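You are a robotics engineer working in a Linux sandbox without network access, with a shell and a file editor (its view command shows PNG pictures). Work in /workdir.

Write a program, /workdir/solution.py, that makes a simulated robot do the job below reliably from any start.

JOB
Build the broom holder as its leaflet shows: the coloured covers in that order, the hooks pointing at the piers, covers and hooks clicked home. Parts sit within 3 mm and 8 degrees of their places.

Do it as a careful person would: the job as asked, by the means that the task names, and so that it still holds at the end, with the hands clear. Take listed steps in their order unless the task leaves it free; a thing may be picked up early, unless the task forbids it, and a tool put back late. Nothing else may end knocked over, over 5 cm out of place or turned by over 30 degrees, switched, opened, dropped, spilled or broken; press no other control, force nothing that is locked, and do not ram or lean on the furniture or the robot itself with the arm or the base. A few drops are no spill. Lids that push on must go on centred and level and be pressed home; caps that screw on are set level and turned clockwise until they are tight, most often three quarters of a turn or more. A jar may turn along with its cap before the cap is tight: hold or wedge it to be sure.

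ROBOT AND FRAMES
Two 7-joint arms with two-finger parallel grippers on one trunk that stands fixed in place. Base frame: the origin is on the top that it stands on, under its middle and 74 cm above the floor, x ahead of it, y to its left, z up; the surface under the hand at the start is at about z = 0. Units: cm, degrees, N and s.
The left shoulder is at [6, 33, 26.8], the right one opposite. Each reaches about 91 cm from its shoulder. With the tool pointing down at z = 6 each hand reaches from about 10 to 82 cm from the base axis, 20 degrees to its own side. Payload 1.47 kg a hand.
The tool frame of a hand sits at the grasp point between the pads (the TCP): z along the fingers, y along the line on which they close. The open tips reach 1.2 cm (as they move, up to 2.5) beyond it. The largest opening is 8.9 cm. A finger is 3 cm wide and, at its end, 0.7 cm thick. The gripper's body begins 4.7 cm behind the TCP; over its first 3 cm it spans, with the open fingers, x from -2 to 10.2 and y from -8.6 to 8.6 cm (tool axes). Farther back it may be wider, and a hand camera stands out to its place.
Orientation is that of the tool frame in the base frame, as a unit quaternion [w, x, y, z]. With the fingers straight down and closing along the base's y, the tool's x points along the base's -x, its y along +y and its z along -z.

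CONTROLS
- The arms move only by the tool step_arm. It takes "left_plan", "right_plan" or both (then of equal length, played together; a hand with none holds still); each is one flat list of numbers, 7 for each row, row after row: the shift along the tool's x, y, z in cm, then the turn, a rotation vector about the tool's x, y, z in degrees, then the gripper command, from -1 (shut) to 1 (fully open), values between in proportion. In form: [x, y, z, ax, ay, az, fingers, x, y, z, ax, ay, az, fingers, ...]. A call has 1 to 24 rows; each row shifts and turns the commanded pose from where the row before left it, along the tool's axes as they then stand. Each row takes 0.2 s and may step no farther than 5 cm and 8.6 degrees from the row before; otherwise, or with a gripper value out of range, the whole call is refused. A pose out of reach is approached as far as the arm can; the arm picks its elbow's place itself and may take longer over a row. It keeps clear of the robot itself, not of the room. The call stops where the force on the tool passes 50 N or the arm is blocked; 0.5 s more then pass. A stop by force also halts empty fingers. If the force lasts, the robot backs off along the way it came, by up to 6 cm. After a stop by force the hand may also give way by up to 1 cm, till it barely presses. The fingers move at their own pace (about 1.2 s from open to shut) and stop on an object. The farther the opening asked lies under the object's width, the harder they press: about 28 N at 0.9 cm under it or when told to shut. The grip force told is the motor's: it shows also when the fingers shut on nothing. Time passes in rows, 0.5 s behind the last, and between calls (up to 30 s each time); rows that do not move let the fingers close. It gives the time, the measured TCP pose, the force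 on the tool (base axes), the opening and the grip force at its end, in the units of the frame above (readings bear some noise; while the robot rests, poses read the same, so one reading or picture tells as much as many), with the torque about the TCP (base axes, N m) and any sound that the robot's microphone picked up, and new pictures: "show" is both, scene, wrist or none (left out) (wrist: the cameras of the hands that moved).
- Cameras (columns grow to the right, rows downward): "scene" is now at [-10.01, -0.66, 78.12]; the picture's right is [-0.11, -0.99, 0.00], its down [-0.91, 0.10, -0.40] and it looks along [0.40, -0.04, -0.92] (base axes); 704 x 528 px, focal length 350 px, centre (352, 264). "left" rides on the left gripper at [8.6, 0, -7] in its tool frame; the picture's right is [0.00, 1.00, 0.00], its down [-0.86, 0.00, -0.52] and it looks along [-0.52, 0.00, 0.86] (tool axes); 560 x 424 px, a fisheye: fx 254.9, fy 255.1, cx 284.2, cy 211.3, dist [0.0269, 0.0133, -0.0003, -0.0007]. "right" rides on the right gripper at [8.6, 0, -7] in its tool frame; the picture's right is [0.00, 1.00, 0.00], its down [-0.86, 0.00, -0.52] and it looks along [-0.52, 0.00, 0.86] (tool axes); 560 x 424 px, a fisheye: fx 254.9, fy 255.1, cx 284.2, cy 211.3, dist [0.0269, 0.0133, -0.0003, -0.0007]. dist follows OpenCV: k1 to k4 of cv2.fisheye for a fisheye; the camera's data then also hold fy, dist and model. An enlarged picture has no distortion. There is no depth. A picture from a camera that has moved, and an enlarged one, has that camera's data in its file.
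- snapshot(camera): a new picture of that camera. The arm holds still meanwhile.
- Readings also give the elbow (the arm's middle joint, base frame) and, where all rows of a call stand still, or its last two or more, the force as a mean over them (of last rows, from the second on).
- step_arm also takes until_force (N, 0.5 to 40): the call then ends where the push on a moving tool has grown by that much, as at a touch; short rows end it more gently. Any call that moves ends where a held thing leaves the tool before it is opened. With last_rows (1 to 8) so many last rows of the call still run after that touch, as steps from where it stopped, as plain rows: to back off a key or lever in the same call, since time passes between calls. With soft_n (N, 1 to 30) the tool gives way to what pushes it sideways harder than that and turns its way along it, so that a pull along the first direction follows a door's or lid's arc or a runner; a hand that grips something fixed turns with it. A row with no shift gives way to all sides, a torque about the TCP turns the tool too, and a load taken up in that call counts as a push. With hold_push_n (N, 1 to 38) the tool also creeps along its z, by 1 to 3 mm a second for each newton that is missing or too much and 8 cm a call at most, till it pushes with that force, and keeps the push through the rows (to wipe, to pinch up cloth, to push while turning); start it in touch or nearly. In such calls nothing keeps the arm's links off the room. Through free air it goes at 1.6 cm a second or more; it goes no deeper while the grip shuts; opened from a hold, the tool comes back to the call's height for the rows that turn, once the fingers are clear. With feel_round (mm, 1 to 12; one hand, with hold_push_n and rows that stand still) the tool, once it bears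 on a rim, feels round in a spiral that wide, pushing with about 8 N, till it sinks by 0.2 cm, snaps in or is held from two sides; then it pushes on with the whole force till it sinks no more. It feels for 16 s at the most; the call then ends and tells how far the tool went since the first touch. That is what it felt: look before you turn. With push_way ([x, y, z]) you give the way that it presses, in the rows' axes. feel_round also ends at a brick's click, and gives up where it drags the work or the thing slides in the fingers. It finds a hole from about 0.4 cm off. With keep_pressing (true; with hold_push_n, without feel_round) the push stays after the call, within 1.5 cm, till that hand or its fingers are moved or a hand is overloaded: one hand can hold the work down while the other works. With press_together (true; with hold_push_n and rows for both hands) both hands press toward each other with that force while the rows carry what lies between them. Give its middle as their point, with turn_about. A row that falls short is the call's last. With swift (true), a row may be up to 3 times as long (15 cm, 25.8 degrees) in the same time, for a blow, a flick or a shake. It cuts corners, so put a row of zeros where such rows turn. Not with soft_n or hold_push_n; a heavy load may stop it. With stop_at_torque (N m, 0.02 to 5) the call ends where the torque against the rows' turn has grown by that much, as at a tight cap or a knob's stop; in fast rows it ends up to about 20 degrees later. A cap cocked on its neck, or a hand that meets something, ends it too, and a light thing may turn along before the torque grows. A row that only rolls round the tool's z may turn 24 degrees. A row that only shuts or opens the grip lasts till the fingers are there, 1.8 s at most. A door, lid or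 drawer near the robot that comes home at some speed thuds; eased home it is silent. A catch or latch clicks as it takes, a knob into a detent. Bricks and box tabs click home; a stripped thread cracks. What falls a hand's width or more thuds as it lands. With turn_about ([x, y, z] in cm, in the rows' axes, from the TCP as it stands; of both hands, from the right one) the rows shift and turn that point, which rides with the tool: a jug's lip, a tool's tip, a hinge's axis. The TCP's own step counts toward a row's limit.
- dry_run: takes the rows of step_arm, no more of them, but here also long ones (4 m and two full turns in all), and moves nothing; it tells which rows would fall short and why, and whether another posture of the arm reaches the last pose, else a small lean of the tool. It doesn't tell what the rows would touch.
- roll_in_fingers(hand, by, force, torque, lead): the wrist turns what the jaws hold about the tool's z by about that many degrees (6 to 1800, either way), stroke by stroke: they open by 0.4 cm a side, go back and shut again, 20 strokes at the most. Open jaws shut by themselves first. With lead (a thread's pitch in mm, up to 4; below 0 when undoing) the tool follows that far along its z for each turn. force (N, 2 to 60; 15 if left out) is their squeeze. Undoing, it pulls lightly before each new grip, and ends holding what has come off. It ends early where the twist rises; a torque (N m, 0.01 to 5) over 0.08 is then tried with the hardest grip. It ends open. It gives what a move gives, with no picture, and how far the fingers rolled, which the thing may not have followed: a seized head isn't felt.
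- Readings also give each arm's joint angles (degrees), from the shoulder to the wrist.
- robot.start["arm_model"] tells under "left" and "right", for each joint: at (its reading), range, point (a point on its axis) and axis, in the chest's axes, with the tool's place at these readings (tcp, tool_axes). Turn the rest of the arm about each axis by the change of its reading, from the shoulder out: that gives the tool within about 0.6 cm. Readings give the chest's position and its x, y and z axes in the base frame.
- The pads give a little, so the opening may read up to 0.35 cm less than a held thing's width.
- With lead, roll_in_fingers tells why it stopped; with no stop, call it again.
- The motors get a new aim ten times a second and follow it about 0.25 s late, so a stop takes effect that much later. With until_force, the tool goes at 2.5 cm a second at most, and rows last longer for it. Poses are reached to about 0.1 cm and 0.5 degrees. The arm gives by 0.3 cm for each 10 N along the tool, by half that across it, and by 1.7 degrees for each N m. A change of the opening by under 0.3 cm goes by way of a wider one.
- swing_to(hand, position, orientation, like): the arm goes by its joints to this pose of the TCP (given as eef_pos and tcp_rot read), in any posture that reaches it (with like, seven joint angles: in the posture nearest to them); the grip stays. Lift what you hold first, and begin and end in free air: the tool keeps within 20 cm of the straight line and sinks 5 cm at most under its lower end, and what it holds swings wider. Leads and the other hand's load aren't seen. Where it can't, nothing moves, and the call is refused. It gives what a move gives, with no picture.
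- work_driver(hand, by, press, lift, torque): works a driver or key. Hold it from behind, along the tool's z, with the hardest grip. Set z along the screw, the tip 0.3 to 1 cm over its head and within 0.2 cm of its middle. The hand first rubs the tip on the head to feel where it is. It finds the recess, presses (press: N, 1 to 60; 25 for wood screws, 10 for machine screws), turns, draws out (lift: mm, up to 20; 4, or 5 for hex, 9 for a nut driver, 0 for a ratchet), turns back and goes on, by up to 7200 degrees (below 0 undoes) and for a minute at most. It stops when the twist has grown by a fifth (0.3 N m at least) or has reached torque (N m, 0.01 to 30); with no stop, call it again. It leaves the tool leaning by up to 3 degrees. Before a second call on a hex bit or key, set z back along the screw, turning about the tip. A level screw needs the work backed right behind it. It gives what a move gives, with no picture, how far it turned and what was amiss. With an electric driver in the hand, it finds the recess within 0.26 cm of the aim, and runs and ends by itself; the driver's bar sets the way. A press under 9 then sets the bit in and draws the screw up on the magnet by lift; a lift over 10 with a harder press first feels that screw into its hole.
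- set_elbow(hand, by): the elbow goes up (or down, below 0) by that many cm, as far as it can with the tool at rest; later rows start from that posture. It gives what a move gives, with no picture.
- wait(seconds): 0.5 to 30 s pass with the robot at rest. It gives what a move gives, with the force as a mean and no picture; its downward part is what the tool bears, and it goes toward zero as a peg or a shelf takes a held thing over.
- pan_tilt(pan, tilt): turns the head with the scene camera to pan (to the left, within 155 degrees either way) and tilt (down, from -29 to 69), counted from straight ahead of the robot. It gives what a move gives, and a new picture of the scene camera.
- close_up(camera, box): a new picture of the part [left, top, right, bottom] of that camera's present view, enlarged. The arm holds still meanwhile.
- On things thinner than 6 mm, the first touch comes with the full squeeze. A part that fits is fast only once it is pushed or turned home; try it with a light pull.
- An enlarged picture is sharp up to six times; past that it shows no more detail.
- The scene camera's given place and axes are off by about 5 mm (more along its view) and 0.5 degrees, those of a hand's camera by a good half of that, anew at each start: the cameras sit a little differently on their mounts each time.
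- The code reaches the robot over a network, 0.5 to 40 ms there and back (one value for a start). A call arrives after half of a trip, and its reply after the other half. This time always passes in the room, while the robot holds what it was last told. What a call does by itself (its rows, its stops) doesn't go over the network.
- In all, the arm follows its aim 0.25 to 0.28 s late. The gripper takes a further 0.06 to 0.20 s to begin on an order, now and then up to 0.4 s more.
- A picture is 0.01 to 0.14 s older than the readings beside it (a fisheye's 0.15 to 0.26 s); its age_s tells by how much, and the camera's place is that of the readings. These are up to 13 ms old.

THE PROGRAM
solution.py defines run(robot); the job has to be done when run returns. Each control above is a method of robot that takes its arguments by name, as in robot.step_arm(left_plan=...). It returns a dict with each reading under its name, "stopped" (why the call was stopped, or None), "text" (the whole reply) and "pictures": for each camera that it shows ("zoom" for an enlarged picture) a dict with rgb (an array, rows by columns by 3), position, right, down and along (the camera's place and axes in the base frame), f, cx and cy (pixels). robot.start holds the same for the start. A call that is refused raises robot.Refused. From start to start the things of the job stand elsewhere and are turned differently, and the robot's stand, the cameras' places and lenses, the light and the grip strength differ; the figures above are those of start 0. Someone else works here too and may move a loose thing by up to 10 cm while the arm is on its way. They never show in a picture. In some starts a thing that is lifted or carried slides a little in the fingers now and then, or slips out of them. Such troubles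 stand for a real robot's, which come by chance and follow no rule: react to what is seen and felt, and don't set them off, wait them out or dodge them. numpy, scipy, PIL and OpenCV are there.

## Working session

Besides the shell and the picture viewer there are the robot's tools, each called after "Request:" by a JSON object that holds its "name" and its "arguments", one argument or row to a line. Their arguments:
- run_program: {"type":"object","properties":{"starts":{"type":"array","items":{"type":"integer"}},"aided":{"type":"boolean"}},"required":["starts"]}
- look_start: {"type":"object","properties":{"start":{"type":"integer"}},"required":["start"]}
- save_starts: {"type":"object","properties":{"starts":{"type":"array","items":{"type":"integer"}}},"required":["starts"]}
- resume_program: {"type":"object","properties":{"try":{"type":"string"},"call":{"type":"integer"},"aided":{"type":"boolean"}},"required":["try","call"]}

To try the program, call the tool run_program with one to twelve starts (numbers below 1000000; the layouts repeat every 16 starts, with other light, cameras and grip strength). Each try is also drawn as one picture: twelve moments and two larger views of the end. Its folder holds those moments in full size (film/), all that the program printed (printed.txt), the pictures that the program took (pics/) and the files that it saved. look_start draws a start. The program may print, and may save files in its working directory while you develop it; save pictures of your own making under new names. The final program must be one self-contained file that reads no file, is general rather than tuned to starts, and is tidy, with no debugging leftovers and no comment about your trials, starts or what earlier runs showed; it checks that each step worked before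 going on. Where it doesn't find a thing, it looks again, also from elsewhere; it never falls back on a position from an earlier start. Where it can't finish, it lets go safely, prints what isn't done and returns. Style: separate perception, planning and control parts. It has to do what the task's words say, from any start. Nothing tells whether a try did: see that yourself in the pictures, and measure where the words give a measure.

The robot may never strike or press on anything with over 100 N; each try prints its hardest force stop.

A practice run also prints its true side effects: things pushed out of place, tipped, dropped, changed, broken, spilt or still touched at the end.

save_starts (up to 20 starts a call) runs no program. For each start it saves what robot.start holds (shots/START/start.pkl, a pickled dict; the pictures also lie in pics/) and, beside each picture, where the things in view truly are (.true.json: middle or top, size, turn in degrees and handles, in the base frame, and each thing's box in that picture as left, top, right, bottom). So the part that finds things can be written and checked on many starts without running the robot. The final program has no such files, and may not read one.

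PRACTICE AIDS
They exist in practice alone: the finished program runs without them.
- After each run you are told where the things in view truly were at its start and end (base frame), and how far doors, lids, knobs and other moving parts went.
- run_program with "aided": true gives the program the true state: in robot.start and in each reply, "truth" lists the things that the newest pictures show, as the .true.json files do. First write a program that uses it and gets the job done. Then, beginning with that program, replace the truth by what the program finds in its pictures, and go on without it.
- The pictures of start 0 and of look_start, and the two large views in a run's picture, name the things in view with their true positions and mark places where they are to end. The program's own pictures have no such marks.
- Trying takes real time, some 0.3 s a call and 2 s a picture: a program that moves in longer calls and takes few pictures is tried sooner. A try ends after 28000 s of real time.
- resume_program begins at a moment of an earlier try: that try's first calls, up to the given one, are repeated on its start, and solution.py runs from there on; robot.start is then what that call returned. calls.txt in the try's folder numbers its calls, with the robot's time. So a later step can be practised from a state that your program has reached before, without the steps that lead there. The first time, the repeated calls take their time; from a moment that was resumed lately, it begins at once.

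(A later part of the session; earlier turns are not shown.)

```bash
cd /workdir && sed -n 36,150p src/d_search.py; cat src/e_world.py
```

```text
    TRAY_LIGHT, TRAY_HUE = -0.3, np.array([-0.18, 0.27])

    def __init__(self, view, screens=()):
        self.view, self.open = view, open_pixels(view, screens)
        colours = log_colours(view)
        hue = colours[..., 1:] - view.source.table_hue
        light = colours[..., 0]
        table, tray = ((np.linalg.norm(hue - h, axis=-1) < 0.06) & (self.open > 0) for h in (0, self.TRAY_HUE))
        levels = np.concatenate([light[table], light[tray] - self.TRAY_LIGHT, [np.median(light)]])
        self.light = (light - np.percentile(levels, 60)).astype(np.float32)
        self.red, self.blue = hue.astype(np.float32).transpose(2, 0, 1)

    def oddness(self):
        """How much each pixel differs from what is round it; steel has no colour of its own, but shows so."""
        view = self.view
        shrink = min(1.0, 10 * (view.camera[2, 3] + 1) / view.lens.f[0])
        small = cv2.resize(view.image, None, fx=shrink, fy=shrink, interpolation=cv2.INTER_AREA)
        change = np.abs(np.log((small + 4) / (cv2.medianBlur(small.round().astype(np.uint8), 23) + 4.0))).mean(-1)
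        return cv2.resize(ndimage.grey_closing(change, 4), tuple(view.size)).astype(np.float32)

    def of(self, material):
        light, red, blue = self.light, self.red, self.blue
        cool, grey = blue - red, np.hypot(red + 0.06, blue - 0.14)
        factors = {
            'tray': lambda: (ramp(cool, 0.24, 0.36), ramp(cool, 0.85, 0.7), ramp(blue, 0.05, 0.15)),
            'white': lambda: (ramp(light + 2 * blue, 0.15, 0.35), ramp(cool, 0.3, 0.2), ramp(light, -0.3, -0.1)),
            'wood': lambda: (ramp(red, 0.15, 0.3), ramp(blue, -0.05, -0.15), ramp(red + blue, -0.4, -0.2)),
            'black': lambda: (ramp(light + 4 * np.clip(grey, 0.02, 0.11), 0.02, -0.22), ramp(grey, 0.24, 0.14)),
            'dark': lambda: (ramp(light + 4 * np.clip(grey, 0.02, 0.16), 0.0, -0.4), ramp(cool + 0.2 * light, 0.32, 0.18),
                             ramp(red, 0.5, 0.3)),
            'steel': lambda: (ramp(self.oddness(), 0.03, 0.12),),
            'red': lambda: (ramp(red, 0.3, 0.55), ramp(red + blue, 0.3, 0.5)),
            'yellow': lambda: (ramp(blue, -0.25, -0.45), ramp(red, -0.15, 0), ramp(red + blue, -0.1, -0.3)),
            'green': lambda: (ramp(red, -0.2, -0.4), ramp(blue, 0.1, 0)),
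            'blue': lambda: (ramp(blue, 0.36, 0.48), ramp(light, -1.2, -0.9))}
        return functools.reduce(np.multiply, factors[material]())


class TopView:
    """The table from above, put together from many views."""

    STEP = 0.25
    CORNER, SIZE = np.array([-4.0, -74.0]), (304, 592)

    def __init__(self, views, screens):
        self.views = views
        self.tints = [Tints(view, screens) for view in views]
        self.cells = self.CORNER + self.STEP * np.moveaxis(np.indices(self.SIZE), 0, -1)

    def layers(self, z, *materials):
        """How much each cell at this height looks like each material; 0 where too few views show it."""
        points = np.dstack([self.cells, np.full(self.SIZE, z)]).astype(np.float32)
        total, weights = np.zeros((len(materials), *self.SIZE), np.float32), np.zeros(self.SIZE, np.float32)
        for tints in self.tints:
            pixels, ray = tints.view.project(points), points - tints.view.camera[:3, 3]
            steep = (ray[..., 2] ** 2 / (ray ** 2).sum(-1)) ** 2
            weight = lookup(tints.open, pixels) * tints.view.inside(pixels) * steep
            total += [weight * lookup(tints.of(material), pixels) for material in materials]
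            weights += weight
        return total / np.maximum(weights, 0.25)

    def footprint(self, solids, margin=0.0):
        """The cells under these solids, or within a margin of them."""
        mask = np.zeros(self.SIZE, np.uint8)
        for solid in solids:
            corners = np.round((solid.corners[:, :2] - self.CORNER) / self.STEP).astype(np.int32)
            cv2.fillConvexPoly(mask, cv2.convexHull(corners[:, ::-1].copy()), 1)
        return cv2.distanceTransform(1 - mask, cv2.DIST_L2, 3) * self.STEP <= margin

    def peaks(self, score, least, apart, most):
        """The cells of the highest scores, some cm apart."""
        score, found = score.copy(), []
        while len(found) < most and score.max() > least:
            found.append(np.unravel_index(score.argmax(), score.shape))
            score[np.linalg.norm(self.cells - self.cells[found[-1]], axis=-1) < apart] = -np.inf
        return found

    def rectangles(self, layer, half, border, yaws, most, least=0.3):
        """Level poses at which a rectangle is filled by the layer and the border round it is not."""
        reach = int(np.hypot(*np.add(half, border)) / self.STEP) + 1
        window = self.STEP * np.moveaxis(np.mgrid[-reach:reach + 1, -reach:reach + 1], 0, -1)
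        scores = []
        for yaw in yaws:
            out = (np.abs(window @ turn(Z, yaw)[:2, :2]) - half).max(-1)
            inner, outer = out < 0, (out >= 0) & (out < border)
            scores.append(cv2.filter2D(layer, -1, inner / inner.sum() - outer / outer.sum()))
        best = np.argmax(scores, 0)
        return [shift(*self.cells[cell], 0) @ turn(Z, yaws[best[cell]])
                for cell in self.peaks(np.max(scores, 0), least, 1.6 * min(half), most)]


def best_fit(views, shape, guesses, doubt, reaches, others=()):
    """The best of the fits from some guesses: its pose (None without guesses) and its share of edges seen."""
    fits = [fit_shape(views, shape, guess, doubt, reaches, others) for guess in guesses]
    return max(fits, key=lambda fit: fit[1], default=(None, 0.0))


def both_ways(poses):
    return [T @ turn(Z, angle) for T in poses for angle in (0, 180)]


def find_leaflet(top):
    strips = top.rectangles(top.layers(1.5, 'white')[0], (2.0, 21.0), 2.0, np.arange(-24, 25, 2), 3, 0.15)
    guesses = [T @ shift(-2.5, 0, 0) for T in strips]
    return best_fit(top.views, LEAFLET, guesses, level_doubt(3, 0.05, 5), (2.0, 1.0, 0.5, 0.3))[0]


def align_rail(views, shape, T, radius):
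    """The rail's pose near T, set by its outline and then by its details, and the share of the details' edges seen."""
    doubt, details = level_doubt(1, 0.001, 3), Shape(shape.solids, None, shape.marks[1:])
    T = fit_shape(views, shape, T, doubt, (0.6 * radius, 0.4))[0]
    T = fit_shape(views, shape, slid(views, details, T, radius), doubt, (0.4, 0.2, 0.1))[0]
    return T, fit_shape(views, details, T, doubt, (0.2,))[1]

# --------------------------------------------------------------------------
# Perception 3: what is known of the table
# --------------------------------------------------------------------------

@dataclass(eq=False)
class Part:
    """A loose part and its pose, or a fitted one and its pose in the rail's frame."""

    kind: Kind
    pose: np.ndarray
    colour: str = ''

    @property
    def name(self):
        return f'{self.colour} {self.kind.name}'.strip()

    @property
    def material(self):
        return self.colour or ('steel' if self.kind is AXLES else 'black')

    @property
    def middle(self):
        return carry(self.pose, self.kind.shape.middle)

    @property
    def solids(self):
        return placed(self.kind.shape.solids, self.pose)


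class World:
    """The poses of everything on the table."""

    def __init__(self, arms):
        self.fixtures = HEAD_STAND + [solid for arm in arms for solid in arm.column]
        self.keep_outs = [arm.keep_out for arm in arms]
        self.leaflet = self.rail = self.order = None
        self.trays, self.cloths, self.loose, self.fitted = [], [], [], []

    def seats_for(self, kind, colour=''):
        """The empty seats for such a part, in the rail's frame."""
        taken = [part.pose for part in self.fitted if part.kind is kind]
        return [seat for k, seat in enumerate(kind.seats)
                if (not colour or self.order[k] == colour) and all(gap(seat, T)[0] > 2 for T in taken)]

    def lacking(self, kind, colour=''):
        """How many more such parts are needed than are known."""
        return len(self.seats_for(kind, colour)) - sum(part.kind is kind and part.colour == colour for part in self.loose)

    def sought(self, material):
        """The kinds of this material of which parts are lacking."""
        return [kind for kind in MATERIALS[material][1] if self.lacking(kind, material * (kind is COVERS)) > 0]

    def add(self, part):
        """Note a part, unless it is not needed or is known already; one that sits in a seat counts as fitted."""
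        known = self.lying() + placed([s for other in self.fitted if other.kind is part.kind for s in other.solids], self.rail)
        if self.lacking(part.kind, part.colour) <= 0 or any(solid.clearance(part.middle) < 0.3 for solid in known):
            return
        seats = [seat for seat in self.seats_for(part.kind, part.colour) if alike(part.kind, part.pose, self.rail @ seat, 0.25, 6)]
        if seats:
            self.fitted.append(Part(part.kind, seats[0], part.colour))
        else:
            self.loose.append(part)

    def room(self):
        """The walls, the shelf and the leaflet; till that is found, it is taken to stand as near as it can."""
        if self.leaflet is None:
            anywhere = Solid([[x, y, z] for x, z in ((0, 0), (15, 26), (20, 26), (20, 0)) for y in (-90, 90)])
            return placed(ROOM + [anywhere], shift(42, 14, 0))
        return placed(ROOM + LEAFLET.solids, self.leaflet)

    def tall_things(self):
        """All that stands up from the table, but for the job's things."""
        return self.fixtures + [solid for solid in self.room() if solid.corners[:, 2].min() < 10]

    def assembly(self):
        """The rail with all that is fitted to it, as one shape."""
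        tops = [(carry(part.pose, COVER_TOP), Z, 0) for part in self.fitted if part.kind is COVERS]
        return Shape(RAIL.solids + [solid for part in self.fitted for solid in part.solids], None, RAIL.marks + tops)

    def on_rail(self, without=None):
        return placed([solid for part in self.fitted if part is not without for solid in part.solids], self.rail)

    def lying(self, without=None):
        return [solid for part in self.loose if part is not without for solid in part.solids]

    def furnishings(self):
        return [solid for shape, T in zip((RAIL, *TRAYS), (self.rail, *self.trays)) for solid in placed(shape.solids, T)]

    def solids(self, without=None):
        """Everything hard whose shape is known."""
        return self.tall_things() + self.furnishings() + self.on_rail(without) + self.lying(without)

    def near(self, point, radius, without=None):
        """The solids that come within a radius of a point."""
        return [solid for solid in self.solids(without) if solid.clearance(point) < radius]

    def floor(self, point):
        """The height of the rail's plate, of the tray's floor or of the table under a point."""
        levels = [(self.rail, PLATE_HALF, PLATE_Z)] + [(T, TRAY_HALF, TRAY_FLOOR) for T in self.trays]
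        return next((z for T, half, z in levels if (np.abs(carry(inverse(T), point)[:2]) < half).all()), 0.0)

    def in_cloth(self, points):
        """How deep the points lie in a cloth's hull; below 0, how far from it, up to 6 cm."""
        return -Obstacles(self.cloths).clearance(points, 6.0, table=False)

    def behind_cloth(self, point, eyes):
        """For each of the eyes, how much (0 to 1) a cloth is in the way of its sight of a point."""
        return (self.in_cloth(point + np.arange(1, 5)[:, None, None] * unit(eyes - point)) > 0).mean(0)

    def allow_for_cloth(self, views, point, material):
        if material not in CLOTH_COLOURS and self.in_cloth(point) > -5:
            for view in views:
                veil_cloth(view)

    def open_table(self, top):
        """The cells of a top view, away from its rear edge, on which no known part and nothing tall is."""
        taken = top.footprint(self.tall_things() + self.lying(), 1.2) | top.footprint(self.on_rail(), 0.5)
        return ~taken & (top.cells[..., 0] > top.CORNER[0] + 2)

    def hiding_places(self, top, material):
        """Points round which a lacking part of this material may be, the likeliest first."""
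        free = self.open_table(top)
        if material != 'steel':
            return find_spots(top, material, free, 10)
        busy = [solid for solid in self.furnishings() if solid.corners[:, 2].max() > TRAY_RIM + 0.1] + self.cloths
        along_rail = list(carry(self.rail, [(x, 0, 4.5) for x in range(-18, 19, 6)]))
        along_rack = list(carry(self.trays[0], [(RACK_X, y, 2.5) for y in (-4.4, 4.4)]))
        return find_spots(top, material, free & ~top.footprint(busy, 1.0), 4) + along_rack + along_rail

    def take_stock(self, top):
        """Find the cloths, the parts that still lie where they were, and those that stand as they are laid out."""
        before, self.loose = self.loose, []
        self.cloths = find_cloths(top, self.open_table(top) & ~top.footprint(self.furnishings()))
        for part in before:
            T, share = fit_shape(top.views, part.kind.shape, part.pose, level_doubt(0.1, 0.02, 2), (0.25, 0.15))
            if share > 0.4 and gap(T, part.pose)[0] < 0.3:
                self.add(part)
        self.add_level(top.views, AXLES, [self.trays[0] @ shift(RACK_X, y, 0) for y in RACK_AXLE_YS], 0.3)
        for colour, layer in zip(COLOURS, top.layers(1.2, *COLOURS)):
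            guesses = top.rectangles(layer * self.open_table(top), (2.4, 1.9), 1.0, np.arange(0, 180, 10), 4, 0.2)
            self.add_level(top.views, COVERS, guesses, 1.0, colour)
        spots = find_spots(top, 'black', self.open_table(top), 16)
        self.add_level(top.views, ROLLERS, [shift(*spot[:2], 0) for spot in spots], 1.0)

    def add_level(self, views, kind, guesses, radius, colour=''):
        """Note the parts that stand level within a radius of some guesses."""
        fits = []
        for guess in guesses:
            guess = slid(views, kind.shape, shift(0, 0, self.floor(guess[:3, 3])) @ guess, radius)
            fits.append(fit_shape(views, kind.shape, guess, level_doubt(radius, 0.01, 8), (0.5 * radius, 0.3, 0.2)))
        for T, share in sorted(fits, key=lambda fit: -fit[1]):
            if share > 0.48:
                self.add(Part(kind, T, colour))
```

```bash
cd /workdir && cat src/f_arms.py src/h_control.py
```

```text
# --------------------------------------------------------------------------
# Planning 1: arm postures and collision-free routes
# --------------------------------------------------------------------------

class Obstacles:
    """The table top and some solids on it."""

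    def __init__(self, solids):
        self.solids = list(solids)
        self.boxes = [(solid.corners.min(0), solid.corners.max(0)) for solid in self.solids]

    def clearance(self, points, most, table=True):
        """The free distance round each point, told up to the given most."""
        flat = points.reshape(-1, 3)
        free = np.minimum(flat[:, 2], most) if table else np.full(len(flat), float(most))
        lowest, highest = flat.min(0) - most, flat.max(0) + most
        for solid, (low, high) in zip(self.solids, self.boxes):
            if (low < highest).all() and (high > lowest).all():
                near = np.flatnonzero(((flat > low - most) & (flat < high + most)).all(1))
                if len(near):
                    free[near] = np.minimum(free[near], solid.clearance(flat[near]))
        return free.reshape(points.shape[:-1])

    def least(self, poses, points, most, table=True):
        """For each pose, the least clearance of these points that ride on it."""
        world = points @ poses[:, :3, :3].transpose(0, 2, 1) + poses[:, None, :3, 3]
        return self.clearance(world, most, table).min(1)


class Arm:
    """Kinematics of one arm, worked for many postures at once."""

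    LEVER = 25.0
    WRIST_RADIUS = 4.6

    def __init__(self, start, name):
        model, chest = start['arm_model'][name], frame(*start['chest axes'], start['chest position'])
        self.rest, self.limits = np.array(model['at']), np.array(model['range'])
        self.points = carry(chest, model['point'])
        self.axes = unit(np.array(model['axis']) @ chest[:3, :3].T)
        self.tool = chest @ frame(*model['tool_axes'], model['tcp'])
        self.foot = self.points[0] * [1, 1, 0]
        x, y, _ = self.foot
        self.column = [drum(6.5, 0, 1.4, x, y, corners=16), drum(4.9, 0, 32, x, y, corners=16)]
        self.keep_out = drum(6.9, 3.3, 32, x + 1.7, y)  # from here the robot itself holds its hands back
        self.other_arm = Solid(np.vstack([ring(10, 18, x, -y, 12), ring(10, 62, x - 2, -0.82 * y, 12)]))  # as it is parked
        self.seeds = np.array([[swivel, -20, -swivel, 120, twist, bend, roll] for roll in (-120, 0, 120)
                               for swivel, twist, bend in ((0, 0, 75), (35, 70, 75), (-35, -70, 75), (0, 150, -40))], float)

    def forward(self, postures):
        """Each joint's point and axis, and the tool's pose."""
        n = len(postures)
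        R, t = np.tile(np.eye(3), (n, 1, 1)), np.zeros((n, 3))
        points, axes = np.empty((n, 7, 3)), np.empty((n, 7, 3))
        angles = np.radians(postures - self.rest)[:, :, None, None]
        for i, (point, axis) in enumerate(zip(self.points, self.axes)):
            points[:, i], axes[:, i] = R @ point + t, R @ axis
            K = np.cross(np.eye(3), axis)
            R = R @ (np.eye(3) + np.sin(angles[:, i]) * K + (1 - np.cos(angles[:, i])) * (K @ K))
            t = points[:, i] - R @ point
        moved = np.tile(np.eye(4), (n, 1, 1))
        moved[:, :3, :3], moved[:, :3, 3] = R, t
        return points, axes, moved @ self.tool

    def solve(self, poses, postures, steps=14, tidy=0.0):
        """Postures near the given ones that reach the poses, and whether they do.

        With tidy, the spare freedom is used to straighten the elbow and to leave the joints' ends.
        """
        q = np.array(postures, float)
        low, high = self.limits[:, 0] + 3, self.limits[:, 1] - 3
        for step in range(steps):
            points, axes, tools = self.forward(q)
            spin = poses[..., :3, :3] @ tools[:, :3, :3].transpose(0, 2, 1)
            sine = 0.5 * (spin - spin.transpose(0, 2, 1))[:, [2, 0, 1], [1, 2, 0]]
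            angle = np.arctan2(np.linalg.norm(sine, axis=1), 0.5 * (np.trace(spin, axis1=1, axis2=2) - 1))
            error = np.hstack([poses[..., :3, 3] - tools[:, :3, 3], self.LEVER * angle[:, None] * unit(sine + 1e-12)])
            J = np.concatenate([np.cross(axes, tools[:, None, :3, 3] - points), self.LEVER * axes], 2)
            back = J @ np.linalg.inv(J.transpose(0, 2, 1) @ J + 1.5 * np.eye(6))
            change = np.degrees(back @ error[..., None])
            if tidy and step < steps - 6:
                wish = -tidy * q * [0, 0, 1, 0, 0.3, 0, 0] + np.clip(q, low + 18, high - 18) - q
                change += wish[..., None] - back @ (J.transpose(0, 2, 1) @ wish[..., None])
            change = change[..., 0]
            q = np.clip(q + change / np.maximum(1, np.abs(change).max(1, keepdims=True) / 30), low, high)
        return q, np.linalg.norm(error, axis=1) < 0.08

    def link_centres(self, postures):
        """Centres of spheres that cover the elbow, the forearm and the wrist, and the tool's pose."""
        points, axes, tools = self.forward(postures)
        elbow, wrist = points[:, 3], points[:, 4]
        forearm = axes[:, 4] * np.sign(((elbow - wrist) * axes[:, 4]).sum(1))[:, None]
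        behind = [tools[:, :3, 3] - back * tools[:, :3, 2] for back in (17.0, 21.0, 25.0)]
        centres = [elbow] + [wrist + t * forearm for t in (32, 24, 16, 8, 0)] + behind
        return np.stack(centres, 1), tools

    def link_clearance(self, postures, obstacles, most=4.0):
        centres, _ = self.link_centres(postures)
        return obstacles.clearance(centres, most + self.WRIST_RADIUS).min(1) - self.WRIST_RADIUS

    def strain(self, postures):
        """How awkward each posture is."""
        slack = np.minimum(postures - self.limits[:, 0], self.limits[:, 1] - postures)
        near_end = (np.maximum(0, 1 - slack / 18) ** 2).sum(1)
        stretched = np.maximum(0, 1 - (postures[:, 3] - self.limits[3, 0]) / 40)
        return np.abs(postures) @ [0.002, 0, 0.01, 0, 0.004, 0, 0.001] + 2 * near_end + stretched + 0.6 * (postures[:, 5] < 0)

    def reach(self, paths, now, obstacles):
        """For each list of tool poses: the best postures that follow it (or None), and their cost."""
        paths = np.array(paths)
        seeds = np.tile(np.vstack([now, self.seeds]), (len(paths), 1, 1))
        wrists = paths[:, 0, :3, 3] - 25 * paths[:, 0, :3, 2] - self.foot
        seeds[:, 1:, 0] += np.sign(self.axes[0, 2]) * heading(wrists.T)[:, None]
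        owner = np.repeat(np.arange(len(paths)), seeds.shape[1])
        q, good = self.solve(paths[owner, 0], seeds.reshape(-1, 7), steps=30, tidy=0.3)
        owner, postures = owner[good], q[good][:, None]
        for k in range(1, paths.shape[1]):
            if len(owner):
                q, good = self.solve(paths[owner, k], postures[:, -1], steps=10)
                good &= np.abs(q - postures[:, -1]).max(1) < 45
                owner, postures = owner[good], np.concatenate([postures, q[:, None]], 1)[good]
        best, costs = [None] * len(paths), np.full(len(paths), np.inf)
        if len(owner):
            flat = postures.reshape(-1, 7)
            free = self.link_clearance(flat, obstacles).reshape(len(owner), -1).min(1)
            cost = self.strain(flat).reshape(len(owner), -1).max(1) + 0.5 * (4 - free)
            cost += 0.002 * np.abs(postures[:, -1] - now).max(1) + np.where(free < 2.0, np.inf, 0)
            for k in np.argsort(-cost):
                if np.isfinite(cost[k]):
                    best[owner[k]], costs[owner[k]] = postures[k], cost[k]
        return best, costs

    def clearance(self, postures, obstacles, riders, most=4.0):
        """The least clearance of the links and of the points that ride on the tool."""
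        tools = self.forward(postures)[2]
        return np.minimum(self.link_clearance(postures, obstacles, most), obstacles.least(tools, riders, most))

    def clear_between(self, a, b, obstacles, riders):
        """Whether the joints may go straight from a to b: with 1.5 cm to spare, or nearly as much as at the ends."""
        share = np.linspace(0, 1, int(np.abs(b - a).max() / 3) + 6)[:, None]
        postures = a + share * (b - a)
        free = self.clearance(postures, obstacles, riders)
        tcp = self.forward(postures)[2][:, :3, 3]
        need = [free[end] - 0.3 + 0.15 * np.linalg.norm(tcp - tcp[end], axis=1) for end in (0, -1)]
        return (free >= np.minimum(1.5, np.minimum(*need))).all()

    def above(self, posture):
        """Postures like this one with the tool drawn up into free air."""
        tool = self.forward(posture[None])[2][0]
        outward = (tool[:3, 3] - self.foot) * [1, 1, 0]
        radius = np.linalg.norm(outward)
        moves = [unit(outward) * (np.clip(radius, 26, far) - radius) + Z * max(height - tool[2, 3], 3)
                 for height, far in ((19, 58), (27, 42))]
        q, good = self.solve(np.array([shift(*move) @ tool for move in moves]), [posture] * len(moves))
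        return list(q[good])

    @staticmethod
    def hub(swivel, roll):
        """A posture with the hand drawn in, high above the table."""
        return np.array([swivel, -27, 0, 134, 0, 73, roll], float)

    def routes(self, a, b, obstacles, riders):
        """Lists of postures that lead from a to b clear of the obstacles, the simplest first."""
        known = {}

        def clear(p, q):
            key = (p.tobytes(), q.tobytes())
            if key not in known:
                known[key] = self.clear_between(p, q, obstacles, riders)
            return known[key]

        if clear(a, b):
            yield [b]
        ups, downs = ([[]] + [[q] for q in self.above(end)] for end in (a, b))
        hubs = [[]] + [[self.hub(swivel, (a[6] + b[6]) / 2)] for swivel in ((a[0] + b[0]) / 2, 0, -45)]
        for hub, up, down in itertools.product(hubs, ups, downs):
            way = [a] + up + hub + down + [b]
            if len(way) > 2 and all(clear(p, q) for p, q in zip(way, way[1:])):
                yield way[1:]

    def legs(self, a, b):
        """The way from a to b, cut into legs on which the tool keeps near a straight line."""
        tcp = self.forward(np.array([a, (a + b) / 2, b]))[2][:, :3, 3]
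        bow = tcp[1] - (tcp[0] + tcp[2]) / 2
        if np.linalg.norm(bow) < 12 and tcp[1, 2] > min(tcp[0, 2], tcp[2, 2]) - 3:
            return [b]
        return self.legs(a, (a + b) / 2) + self.legs((a + b) / 2, b)


# --------------------------------------------------------------------------
# Control: the two hands
# --------------------------------------------------------------------------

class Setback(Exception):
    """A step did not work out; the robot is at rest and may try again."""


class NoWay(Setback):
    """No way was found to where a hand had to go."""


class Slip(Setback):
    """A part left the fingers; its pose tells where it is likely to have landed."""

    def __init__(self, part):
        super().__init__(f'the {part.name} slipped out of the fingers')
        self.part = part


class Link:
    """The connection to the robot: keeps the newest readings and counts the clicks heard."""

    def __init__(self, robot):
        self.robot, self.readings = robot, dict(robot.start)
        self.clicks = 0  # the parts that snapped home, less those that popped out again

    def call(self, control, **arguments):
        reply = getattr(self.robot, control)(**arguments)
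        self.readings.update(reply)
        for line in reply['text'].lower().splitlines():
            if line.startswith('heard'):
                self.clicks += line.count('snap') - line.count('pop')
        return reply


class Hand:
    """One arm with its gripper and camera."""

    FULL_WIDTH = 8.9

    def __init__(self, link, name):
        self.link, self.name = link, name
        start = link.robot.start
        self.arm = Arm(start, name)
        self.side = np.sign(self.arm.foot[1])
        picture = start['pictures'].get(name) or link.call('snapshot', camera=name)['pictures'][name]
        self.camera = HandCamera(picture, self.tool)
        self.aim, self.opening = self.tool, self.FULL_WIDTH
        self.load, self.held_width = None, 0.0  # the part that is held, with its pose in the tool's frame
        self.trail = []  # the poses and postures from which the hand has travelled on
        self.at_rest = True

    def reading(self, what):
        return self.link.readings[f'{self.name}_{what}']

    @property
    def tool(self):
        w, x, y, z = self.reading('tcp_rot')
        return frame(*Rotation.from_quat([x, y, z, w]).as_matrix().T, self.reading('eef_pos'))

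    @property
    def posture(self):
        return np.array(self.reading('joint angles'), float)

    @property
    def width(self):
        return round(float(np.clip(self.reading('grip_width'), 0, self.FULL_WIDTH)), 1)

    def riders(self):
        """Points on everything that moves with the tool."""
        held = [solid.corners for solid in self.load.solids] if self.load else []
        return np.vstack([finger_points(self.width), PALM_POINTS] + held)

    def rest(self):
        if not self.at_rest:
            self.link.call('wait', seconds=0.8)
            self.at_rest = True

    def check_load(self):
        """Raise a slip if the fingers no longer hold their part."""
        if self.load and self.width < self.held_width - 0.15:
            self.rest()
            self.held_width = self.width
            if self.width < 0.4:
                part, self.load, self.aim = self.load, None, self.tool
                fall = max(carry(self.tool, part.middle)[2] - 2.5, 0)
                raise Slip(Part(part.kind, shift(0, 0, -fall) @ self.tool @ part.pose, part.colour))

    def move(self, control, **arguments):
        """Make a call that moves the hand; tells why it was stopped, if so."""
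        stopped = self.link.call(control, **arguments)['stopped']
        self.at_rest = False
        self.check_load()
        return stopped

    def plan(self, steps):
        """The argument that gives these steps (shift and turn in tool axes) as rows."""
        command = 2 * self.opening / self.FULL_WIDTH - 1
        return {f'{self.name}_plan': [float(value) for step in steps for value in (*step, command)]}

    def set_opening(self, width):
        width = float(np.clip(width, 0, self.FULL_WIDTH))
        if width != self.opening:
            self.opening = width
            self.move('step_arm', **self.plan([np.zeros(6)]))

    def glide(self, goal, pace=2.0, **options):
        """Move straight to a pose at this pace (cm a row); tells why it stopped short, if so."""
        start, (distance, angle) = self.aim, gap(goal, self.aim)
        count = int(np.ceil(max(distance / pace, angle / 6, 1)))
        move, steps = difference(goal, start), []
        for k in range(count):
            axes = nudge(start, move * k / count)[:3, :3]
            steps.append(np.concatenate([move[:3] @ axes, move[3:] @ axes]) / count)
        for first in range(0, count, 24):
            stopped = self.move('step_arm', **self.plan(steps[first:first + 24]), **options)
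            if stopped:
                share = (self.tool[:3, 3] - start[:3, 3]) @ move[:3] / max(distance, 1e-3) ** 2
                self.aim = nudge(start, move * share)
                return stopped
        self.aim = goal
        return None

    def can_glide(self, goals):
        """Whether the robot itself finds straight moves through these poses in reach."""
        steps = [(difference(b, a).reshape(2, 3) @ a[:3, :3]).ravel() for a, b in zip([self.aim, *goals], goals)]
        return 'fall short' not in self.link.call('dry_run', **self.plan(steps))['text']

    def swing(self, goal, posture=None):
        """Go by the joints, which is the most exact way; tells whether the hand got there."""
        x, y, z, w = Rotation.from_matrix(goal[:3, :3]).as_quat()
        like = self.posture if posture is None else posture
        try:
            stopped = self.move('swing_to', hand=self.name, position=goal[:3, 3].tolist(),
                                orientation=[float(w), float(x), float(y), float(z)], like=like.tolist())
        except self.link.robot.Refused:
            return False
        arrived = not stopped and gap(self.tool, goal)[0] < 1.0
        self.aim = goal if arrived else self.tool
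        return arrived

    def follow(self, legs, goal):
        """Swing through some postures, the last of them to the goal, or else back to the start.

        A leg that is refused is halved, since a hand with a load is only allowed short ones.
        """
        passed = []
        while legs:
            tool, posture = self.tool, self.posture
            arrived = self.swing(self.arm.forward(legs[0][None])[2][0] if legs[1:] else goal, legs[0])
            moved = np.abs(self.posture - posture).max() > 1
            passed += [(tool, posture)] * int(moved)
            if arrived:
                legs = legs[1:]
            elif not moved and np.abs(legs[0] - posture).max() > 15:
                legs = [(posture + legs[0]) / 2] + legs
            else:
                while passed and self.swing(*passed.pop()):
                    pass
                return False
        self.trail += passed
        return True

    def travel(self, goal, posture, obstacles):
        """Go to a pose in a posture, round the obstacles; tells whether the hand got there."""
        start = self.posture
        for route in itertools.islice(self.arm.routes(start, posture, obstacles, self.riders()), 4):
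            if self.follow([leg for a, b in zip([start] + route, route) for leg in self.arm.legs(a, b)], goal):
                return True
            if np.abs(self.posture - start).max() > 8:
                return False
        return False

    def retreat(self, obstacles):
        """Draw the arm in; if it is hemmed in, it first goes back the way it came.  Tells whether it moved."""
        start, hub = self.posture, self.arm.hub(0, 0)
        for _ in range(6):
            if self.travel(self.arm.forward(hub[None])[2][0], hub, obstacles) or not self.trail:
                break
            self.swing(*self.trail.pop())
        return np.abs(self.posture - start).max() > 8

    def view(self, point=None, radius=None):
        """A whole picture, in which the load is only a screen, or an enlarged one of this radius round a point."""
        self.rest()
        screens = finger_solids(self.width) + PALM[:1]
        if point is None:
            picture = self.link.call('snapshot', camera=self.name)['pictures'][self.name]
            screens += self.load.solids if self.load else []
        else:
            local = carry(inverse(self.tool @ self.camera.mount), point)
            half = np.clip(self.camera.lens.f[0] * np.arctan(radius / np.linalg.norm(local)), 47, 170)
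            middle = np.clip(self.camera.lens.project(local), half, self.camera.size - half)
            box = np.concatenate([middle - half, middle + half]).tolist()
            picture = self.link.call('close_up', camera=self.name, box=box)['pictures']['zoom']
        self.check_load()
        return View(picture, self.tool, self.camera, placed(screens, self.tool))
```

```bash
cd /workdir && cat src/j_job.py
```

```text
# --------------------------------------------------------------------------
# Control 3: picking, fitting and checking, in the order of the leaflet
# --------------------------------------------------------------------------

class Job(Scout):
    """Builds the holder."""

    HOVER = 0.35  # how far above the first contact a guarded descent begins
    AIMS = np.vstack([np.zeros((2, 3)), ring(0.17, 0, corners=6)[[0, 3, 1, 4, 2, 5]]])  # the tries at a seat
    PATIENCE = 9000.0  # seconds on the robot's clock

    def __init__(self, robot):
        super().__init__(robot)
        self.failed = []  # the tool poses of the picks that have not worked
        self.mislaid = []  # parts to be looked for, near their last poses
        self.unsure = True  # whether the table has to be surveyed
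        self.tries_left = 0  # to fit the part that is held, before it is put down
        self.presses = Counter()

    # ---- picking

    def approach(self, part, target):
        """Bring a hand to where it can see a part and take it with a grip that suits the target."""
        source = lying_site(self.world, part)
        plans = plan_picks(self.nearest_first(part.middle), part.kind, source, target)
        fresh = (plan for plan in plans if not any((np.array(gap(plan[2][1], T)) < (0.6, 12)).all() for T in self.failed))
        for hand, grip, path, postures in itertools.islice(fresh, 12):
            hand.set_opening(source.opening(path[1], grip.width))
            if self.go(hand, path[0], postures[0]) and hand.can_glide(path[1:]):
                return hand, grip, path
        return None

    def confirm(self, hand, part):
        """See that a part still lies where it was found; gives the small move by which it is off."""
        view, others = hand.view(part.middle, 4.5), self.world.near(part.middle, 12, part)
        self.world.allow_for_cloth([view], part.middle, part.material)
        guess = slid([view], part.kind.shape, part.pose, 0.5, others)
        T, share = fit_shape([view], part.kind.shape, guess, level_doubt(0.3, 0.01, 3), (0.25, 0.12, 0.06), others)
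        if share < 0.5:
            self.mislay(part)
            raise Setback(f'the {part.name} was not where it had been')
        move, part.pose = T @ inverse(part.pose), T
        return move

    def mislay(self, part):
        self.world.loose.remove(part)
        self.mislaid.append(part)

    def pick(self, part, hand, grip, path):
        """Take the part from where the hand hovers, and lift it clear."""
        self.failed.append(path[1])
        back, at, lifted = self.confirm(hand, part) @ path
        if gap(back, hand.aim)[0] > 0.1:
            hand.swing(back)
        hand.glide(at, 0.5, until_force=6.0)
        reached, wide = gap(hand.tool, at)[0] < 0.45, hand.opening
        if reached:
            hand.set_opening(0)
        if not reached or abs(hand.width - grip.width) > 0.35:
            hand.set_opening(wide)
            hand.glide(back, 1.0)
            self.mislay(part)
            raise Setback(f'the {part.name} was not gripped')
        self.failed.pop()
        held = inverse(grip.pose)
        off = difference(inverse(hand.tool) @ at @ held, held) * [1, 0, 1, 0, 1, 0]
        self.world.loose.remove(part)
        hand.load, hand.held_width = Part(part.kind, nudge(held, off), part.colour), hand.width
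        hand.glide(lifted, 0.5, until_force=25.0)

    def poise(self, part, spot, move=np.zeros(3)):
        """Bring a hand to a part, to set its shut finger tips on a spot; gives the hand and its path, if there is one."""
        for hand in self.nearest_first(spot):
            for _, path, postures in itertools.islice(touching_ways(self.world, hand, part, spot, move), 4):
                hand.set_opening(0)
                if self.go(hand, path[0], postures[0]) and hand.can_glide(path[1:]):
                    return hand, path
        return None, None

    def free_up(self, part):
        """Get a part that lies hemmed in into the open: push it from behind, or else draw it along by its top."""
        for behind, move in itertools.product((True, False), ways_out(self.world, part)):
            hand, path = self.poise(part, spot_behind(self.world, part, move) if behind else top_of(part), move)
            if not hand:
                continue
            back, at, end = self.confirm(hand, part) @ path
            if behind and not hand.glide(at, 0.5, until_force=4.0):
                hand.glide(end, 0.35, until_force=4.0)
            elif not behind and not hand.glide(at @ shift(0, 0, -1.2), 0.5, until_force=4.0):
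                hand.glide(at @ shift(0, 0, 0.3), 0.15, until_force=2.0)
                hand.glide(shift(*move) @ hand.aim, 0.35, hold_push_n=4.0, push_way=(-at[2, :3]).tolist())
                hand.aim = hand.tool
            hand.glide(shift(*back[:3, 3] - at[:3, 3] - 0.1 * move) @ hand.aim, 1.0)
            part.pose = shift(*0.6 * move) @ part.pose
            self.mislay(part)
            raise Setback(f'the {part.name} lay too tight to be gripped')

    # ---- carrying

    def sight_load(self, hand, lower=None):
        """Measure how the part sits in the fingers; a touch may suggest how much lower it is than thought."""
        guess, kind = hand.tool @ hand.load.pose, hand.load.kind
        view = hand.view(carry(guess, kind.shape.middle), 4.0)
        guess = view.tool @ hand.load.pose
        hand.load.pose = inverse(view.tool) @ find_load(view, kind, guess, None if lower is None else guess[2, 3] - lower)

    def bring(self, hand, site, suits=lambda pose: True):
        """Carry the load to above the best of a site's poses, one that suits if there is any; gives that pose."""
        held = hand.load.pose
        for leeway in site.leeways:
            some, others = itertools.tee(itertools.islice(site.ways(hand, inverse(held), hand.width, leeway), 16))
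            ways = itertools.chain((way for way in some if suits(way[1][1] @ held)), others)
            for _, (back, at, lifted), postures in itertools.islice(ways, 6):
                if self.go(hand, lifted, postures[2]) and hand.can_glide([at, back]):
                    return at @ held
        raise NoWay(f'there is no way to bring the {hand.load.name} to its place')

    def deliver(self, hand, site, **wishes):
        """Bring the load to a site and measure it there; plans anew if it has slid in the fingers."""
        for _ in range(3):
            held = hand.load.pose
            pose = self.bring(hand, site, **wishes)
            self.sight_load(hand)
            if alike(hand.load.kind, held, hand.load.pose, 0.3, 5):
                break
        return pose

    def let_go(self, hand, site):
        """Open the fingers and draw them back along themselves."""
        opening = site.opening(hand.tool, hand.width)
        hand.load = None
        hand.set_opening(opening)
        tips = carry(hand.aim, finger_points(hand.width))[:, 2].min()
        hand.glide(hand.aim @ shift(0, 0, -max((CRUISE - tips) / -hand.aim[2, 2], 4.0)), 1.0)

    def put_down(self, hand, site):
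        """Set the load down at a resting site."""
        part = hand.load
        pose = self.deliver(hand, site, suits=lambda T: leads_on(self.world, self.hands, Part(part.kind, T, part.colour)))
        goal = pose @ inverse(part.pose)
        hand.swing(shift(0, 0, 1.0) @ goal)
        hand.glide(shift(0, 0, -0.8) @ goal, 0.15, until_force=2.5)
        self.let_go(hand, site)
        self.mislaid.append(Part(part.kind, pose, part.colour))

    def set_down_here(self, hand):
        """Lower the load till it touches something, and let go."""
        part = hand.load
        hand.glide(shift(0, 0, -hand.aim[2, 3]) @ hand.aim, 0.4, until_force=2.5)
        hand.load = None
        hand.set_opening(hand.width + 1.5)
        self.mislaid.append(Part(part.kind, hand.tool @ part.pose, part.colour))
        self.rise(hand)

    def get_rid(self, hand):
        """Put the load down somewhere, as well as the grip on it allows."""
        part = Part(hand.load.kind, hand.tool @ hand.load.pose)
        rests = (*part.kind.rests, (facing_down(0) @ hand.load.pose, 3.0))
        try:
            self.put_down(hand, resting_site(self.world, [hand], part, rests))
        except NoWay:
            self.set_down_here(hand)

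    # ---- fitting

    def push(self, hand, goal, clicks, forces=(4.0, 7.0, 10.0)):
        """Lower the hand in ever firmer touches till it is at the goal or a part snaps; gives its height above the goal.

        The hand stays bearing lightly on a part that has snapped, so that it does not pull it out again.
        """
        before = self.link.clicks
        for force in forces:
            hand.glide(shift(0, 0, -0.5) @ goal, 0.2, until_force=force)
            above = hand.tool[2, 3] - goal[2, 3]
            if self.link.clicks > before:
                hand.glide(shift(0, 0, -0.15) @ hand.aim)
                return 0.0
            if above < 0.15 and not clicks:
                break
        return above

    def insert(self, hand):
        """Fit the load to one of its seats."""
        world, part, kind = self.world, hand.load, hand.load.kind
        pose = self.deliver(hand, seat_site(world, part))
        held = part.pose
        for aside in self.AIMS:
            pose = self.sight_rail(hand) @ pose
            goal = shift(*aside) @ pose @ inverse(part.pose)
            hover = shift(0, 0, kind.entry + self.HOVER) @ goal
            if not hand.swing(hover):
                raise Setback(f'the {part.name} did not get to its seat')
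            clicks = self.link.clicks
            above = self.push(hand, goal, kind.clicks)
            if abs(above - 0.05) < 0.42 and (self.link.clicks > clicks or not kind.clicks or aside.any()):
                break
            self.rise(hand, 0.5)
            self.sight_load(hand, above - kind.entry if above > 0.5 else None)
            if not alike(kind, held, part.pose, 0.8, 10):
                raise Setback(f'the {part.name} slid in the fingers')
        else:
            self.tries_left = 0
            raise Setback(f'the {part.name} did not go in')
        self.let_go(hand, seat_site(world, part))
        part.pose = min(world.seats_for(kind, part.colour), key=lambda seat: misfit(kind, world.rail @ seat, pose)[0])
        world.fitted.append(part)
        self.check_fit(hand, part, [hand.view(carry(world.rail, part.middle), 4.5)])

    def sits_home(self, views, part):
        """Whether a fitted part is seen in its seat."""
        seat = self.world.rail @ part.pose
        others = self.world.near(seat[:3, 3], 14, part)
        T, share = fit_shape(views, part.kind.shape, seat, [0.1, 0.1, 0.3, 2, 2, 3], (0.3, 0.15, 0.08), others)
        return share > 0.45 and alike(part.kind, T, seat, 0.25, 6)

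    def unseat(self, part):
        """Take it that a fitted part lies somewhere near its seat."""
        self.world.fitted.remove(part)
        self.mislaid.append(Part(part.kind, self.world.rail @ part.pose, part.colour))

    def check_fit(self, hand, part, views):
        """See a part in its seat; if these views do not show it there, it has to be looked for."""
        if not self.sits_home(views, part):
            self.unseat(part)
            self.sight_rail(hand)
            raise Setback(f'the {part.name} is not seen in its seat')

    def press(self, part):
        """Press a fitted part down with the shut finger tips, and feel that it is as low as it should be."""
        self.presses[part] += 1
        seated = Part(part.kind, self.world.rail @ part.pose)
        hand, path = self.poise(seated, top_of(seated))
        if hand:
            back, at, _ = self.sight_rail(hand) @ path
            above = self.push(hand, shift(0, 0, -0.1) @ at, True, (4.0, 8.0, 12.0)) if hand.swing(shift(0, 0, 1.5) @ at) else 0
            hand.glide(back)
            if above > 0.5:
                self.unseat(part)
                raise Setback(f'the {part.name} stands too high')

    def unclicked(self):
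        """The covers and hooks that may not have snapped home, the likeliest first."""
        parts = [part for part in self.world.fitted[::-1] if part.kind.clicks]
        return sorted(parts, key=self.presses.__getitem__) if self.link.clicks < len(parts) else []

    # ---- the order of the work

    def fetch(self, kind):
        """Pick up the handiest part of a kind; if none can go straight to its seat, lay one down afresh or make room."""
        world = self.world
        parts = sorted((part for part in world.loose if part.kind is kind),
                       key=lambda part: (world.floor(part.middle) < PLATE_Z, abs(part.pose[2, 2]) < 0.9, -part.middle[1]))
        for part in parts:
            plan = self.approach(part, seat_site(world, part))
            if plan:
                self.tries_left = 2
                return self.pick(part, *plan)
        for rests, part in itertools.product((kind.rests[:1], kind.rests[1:]), parts):
            site = resting_site(world, self.hands, part, rests)
            plan = self.approach(part, site)
            if plan:
                self.pick(part, *plan)
                return self.put_down(plan[0], site)
        self.failed.clear()
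        for part in parts:
            if np.ptp(carry(part.pose, kind.shape.corners)[:, 2]) < 3.0:
                self.free_up(part)
        world.loose = [part for part in world.loose if part.kind is not kind]
        self.unsure = True
        raise Setback(f'no {kind.name} is found that can be gripped')

    def look_for(self, part):
        """Look for a part round its last pose; if it is not there, the whole table has to be surveyed."""
        lacking = self.world.lacking(part.kind, part.colour)
        self.inspect(part.middle, part.material)
        self.unsure |= self.world.lacking(part.kind, part.colour) >= lacking > 0

    def check_all(self):
        """See all covers and hooks in their seats; they keep the rollers and axles in theirs."""
        hand = self.nearest_first(self.world.rail[:3, 3])[0]
        views = self.rail_views(hand)
        self.world.rail = align_rail(views, self.world.assembly(), self.world.rail, 0.8)[0]
        for part in [part for part in self.world.fitted if part.kind.clicks]:
            self.check_fit(hand, part, views)

    def advance(self):
        """Do the next thing that the job needs; tells whether it is done."""
        world = self.world
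        hand = next((hand for hand in self.hands if hand.load), None)
        kind = next((kind for kind in STEPS if world.seats_for(kind)), None)
        to_press = [part for part in self.unclicked() if self.presses[part] < 2]
        if hand and self.tries_left:
            self.tries_left -= 1
            self.insert(hand)
        elif hand:
            self.get_rid(hand)
        elif self.mislaid:
            self.look_for(self.mislaid.pop())
        elif self.unsure:
            self.survey()
            self.unsure = False
        elif to_press:
            self.press(to_press[0])
        elif kind:
            self.fetch(kind)
        else:
            self.check_all()
            return True
        return False

    def build(self):
        self.begin()
        setbacks = 0
        while setbacks < 40 and self.link.readings['t'] < self.PATIENCE:
            try:
                if self.advance():
                    return
            except (Setback, self.link.robot.Refused) as setback:
                print(f'Trying again: {setback}.')
                setbacks += 1
                if isinstance(setback, Slip):
                    self.mislaid.append(setback.part)

    def finish(self):
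        """Let go of everything, clear the hands away and tell what is not done."""
        for hand in self.hands:
            if hand.load:
                with contextlib.suppress(Setback):
                    self.get_rid(hand)
        for hand in list(self.busy):
            self.park(hand)
        for kind in STEPS:
            if self.world.seats_for(kind):
                print(f'Not done: {len(self.world.seats_for(kind))} of the {kind.name}s are not fitted.')
        if self.unclicked():
            print('Not done: not all covers and hooks were heard to click home.')


def run(robot):
    job = Job(robot)
    try:
        job.build()
    finally:
        job.finish()
```

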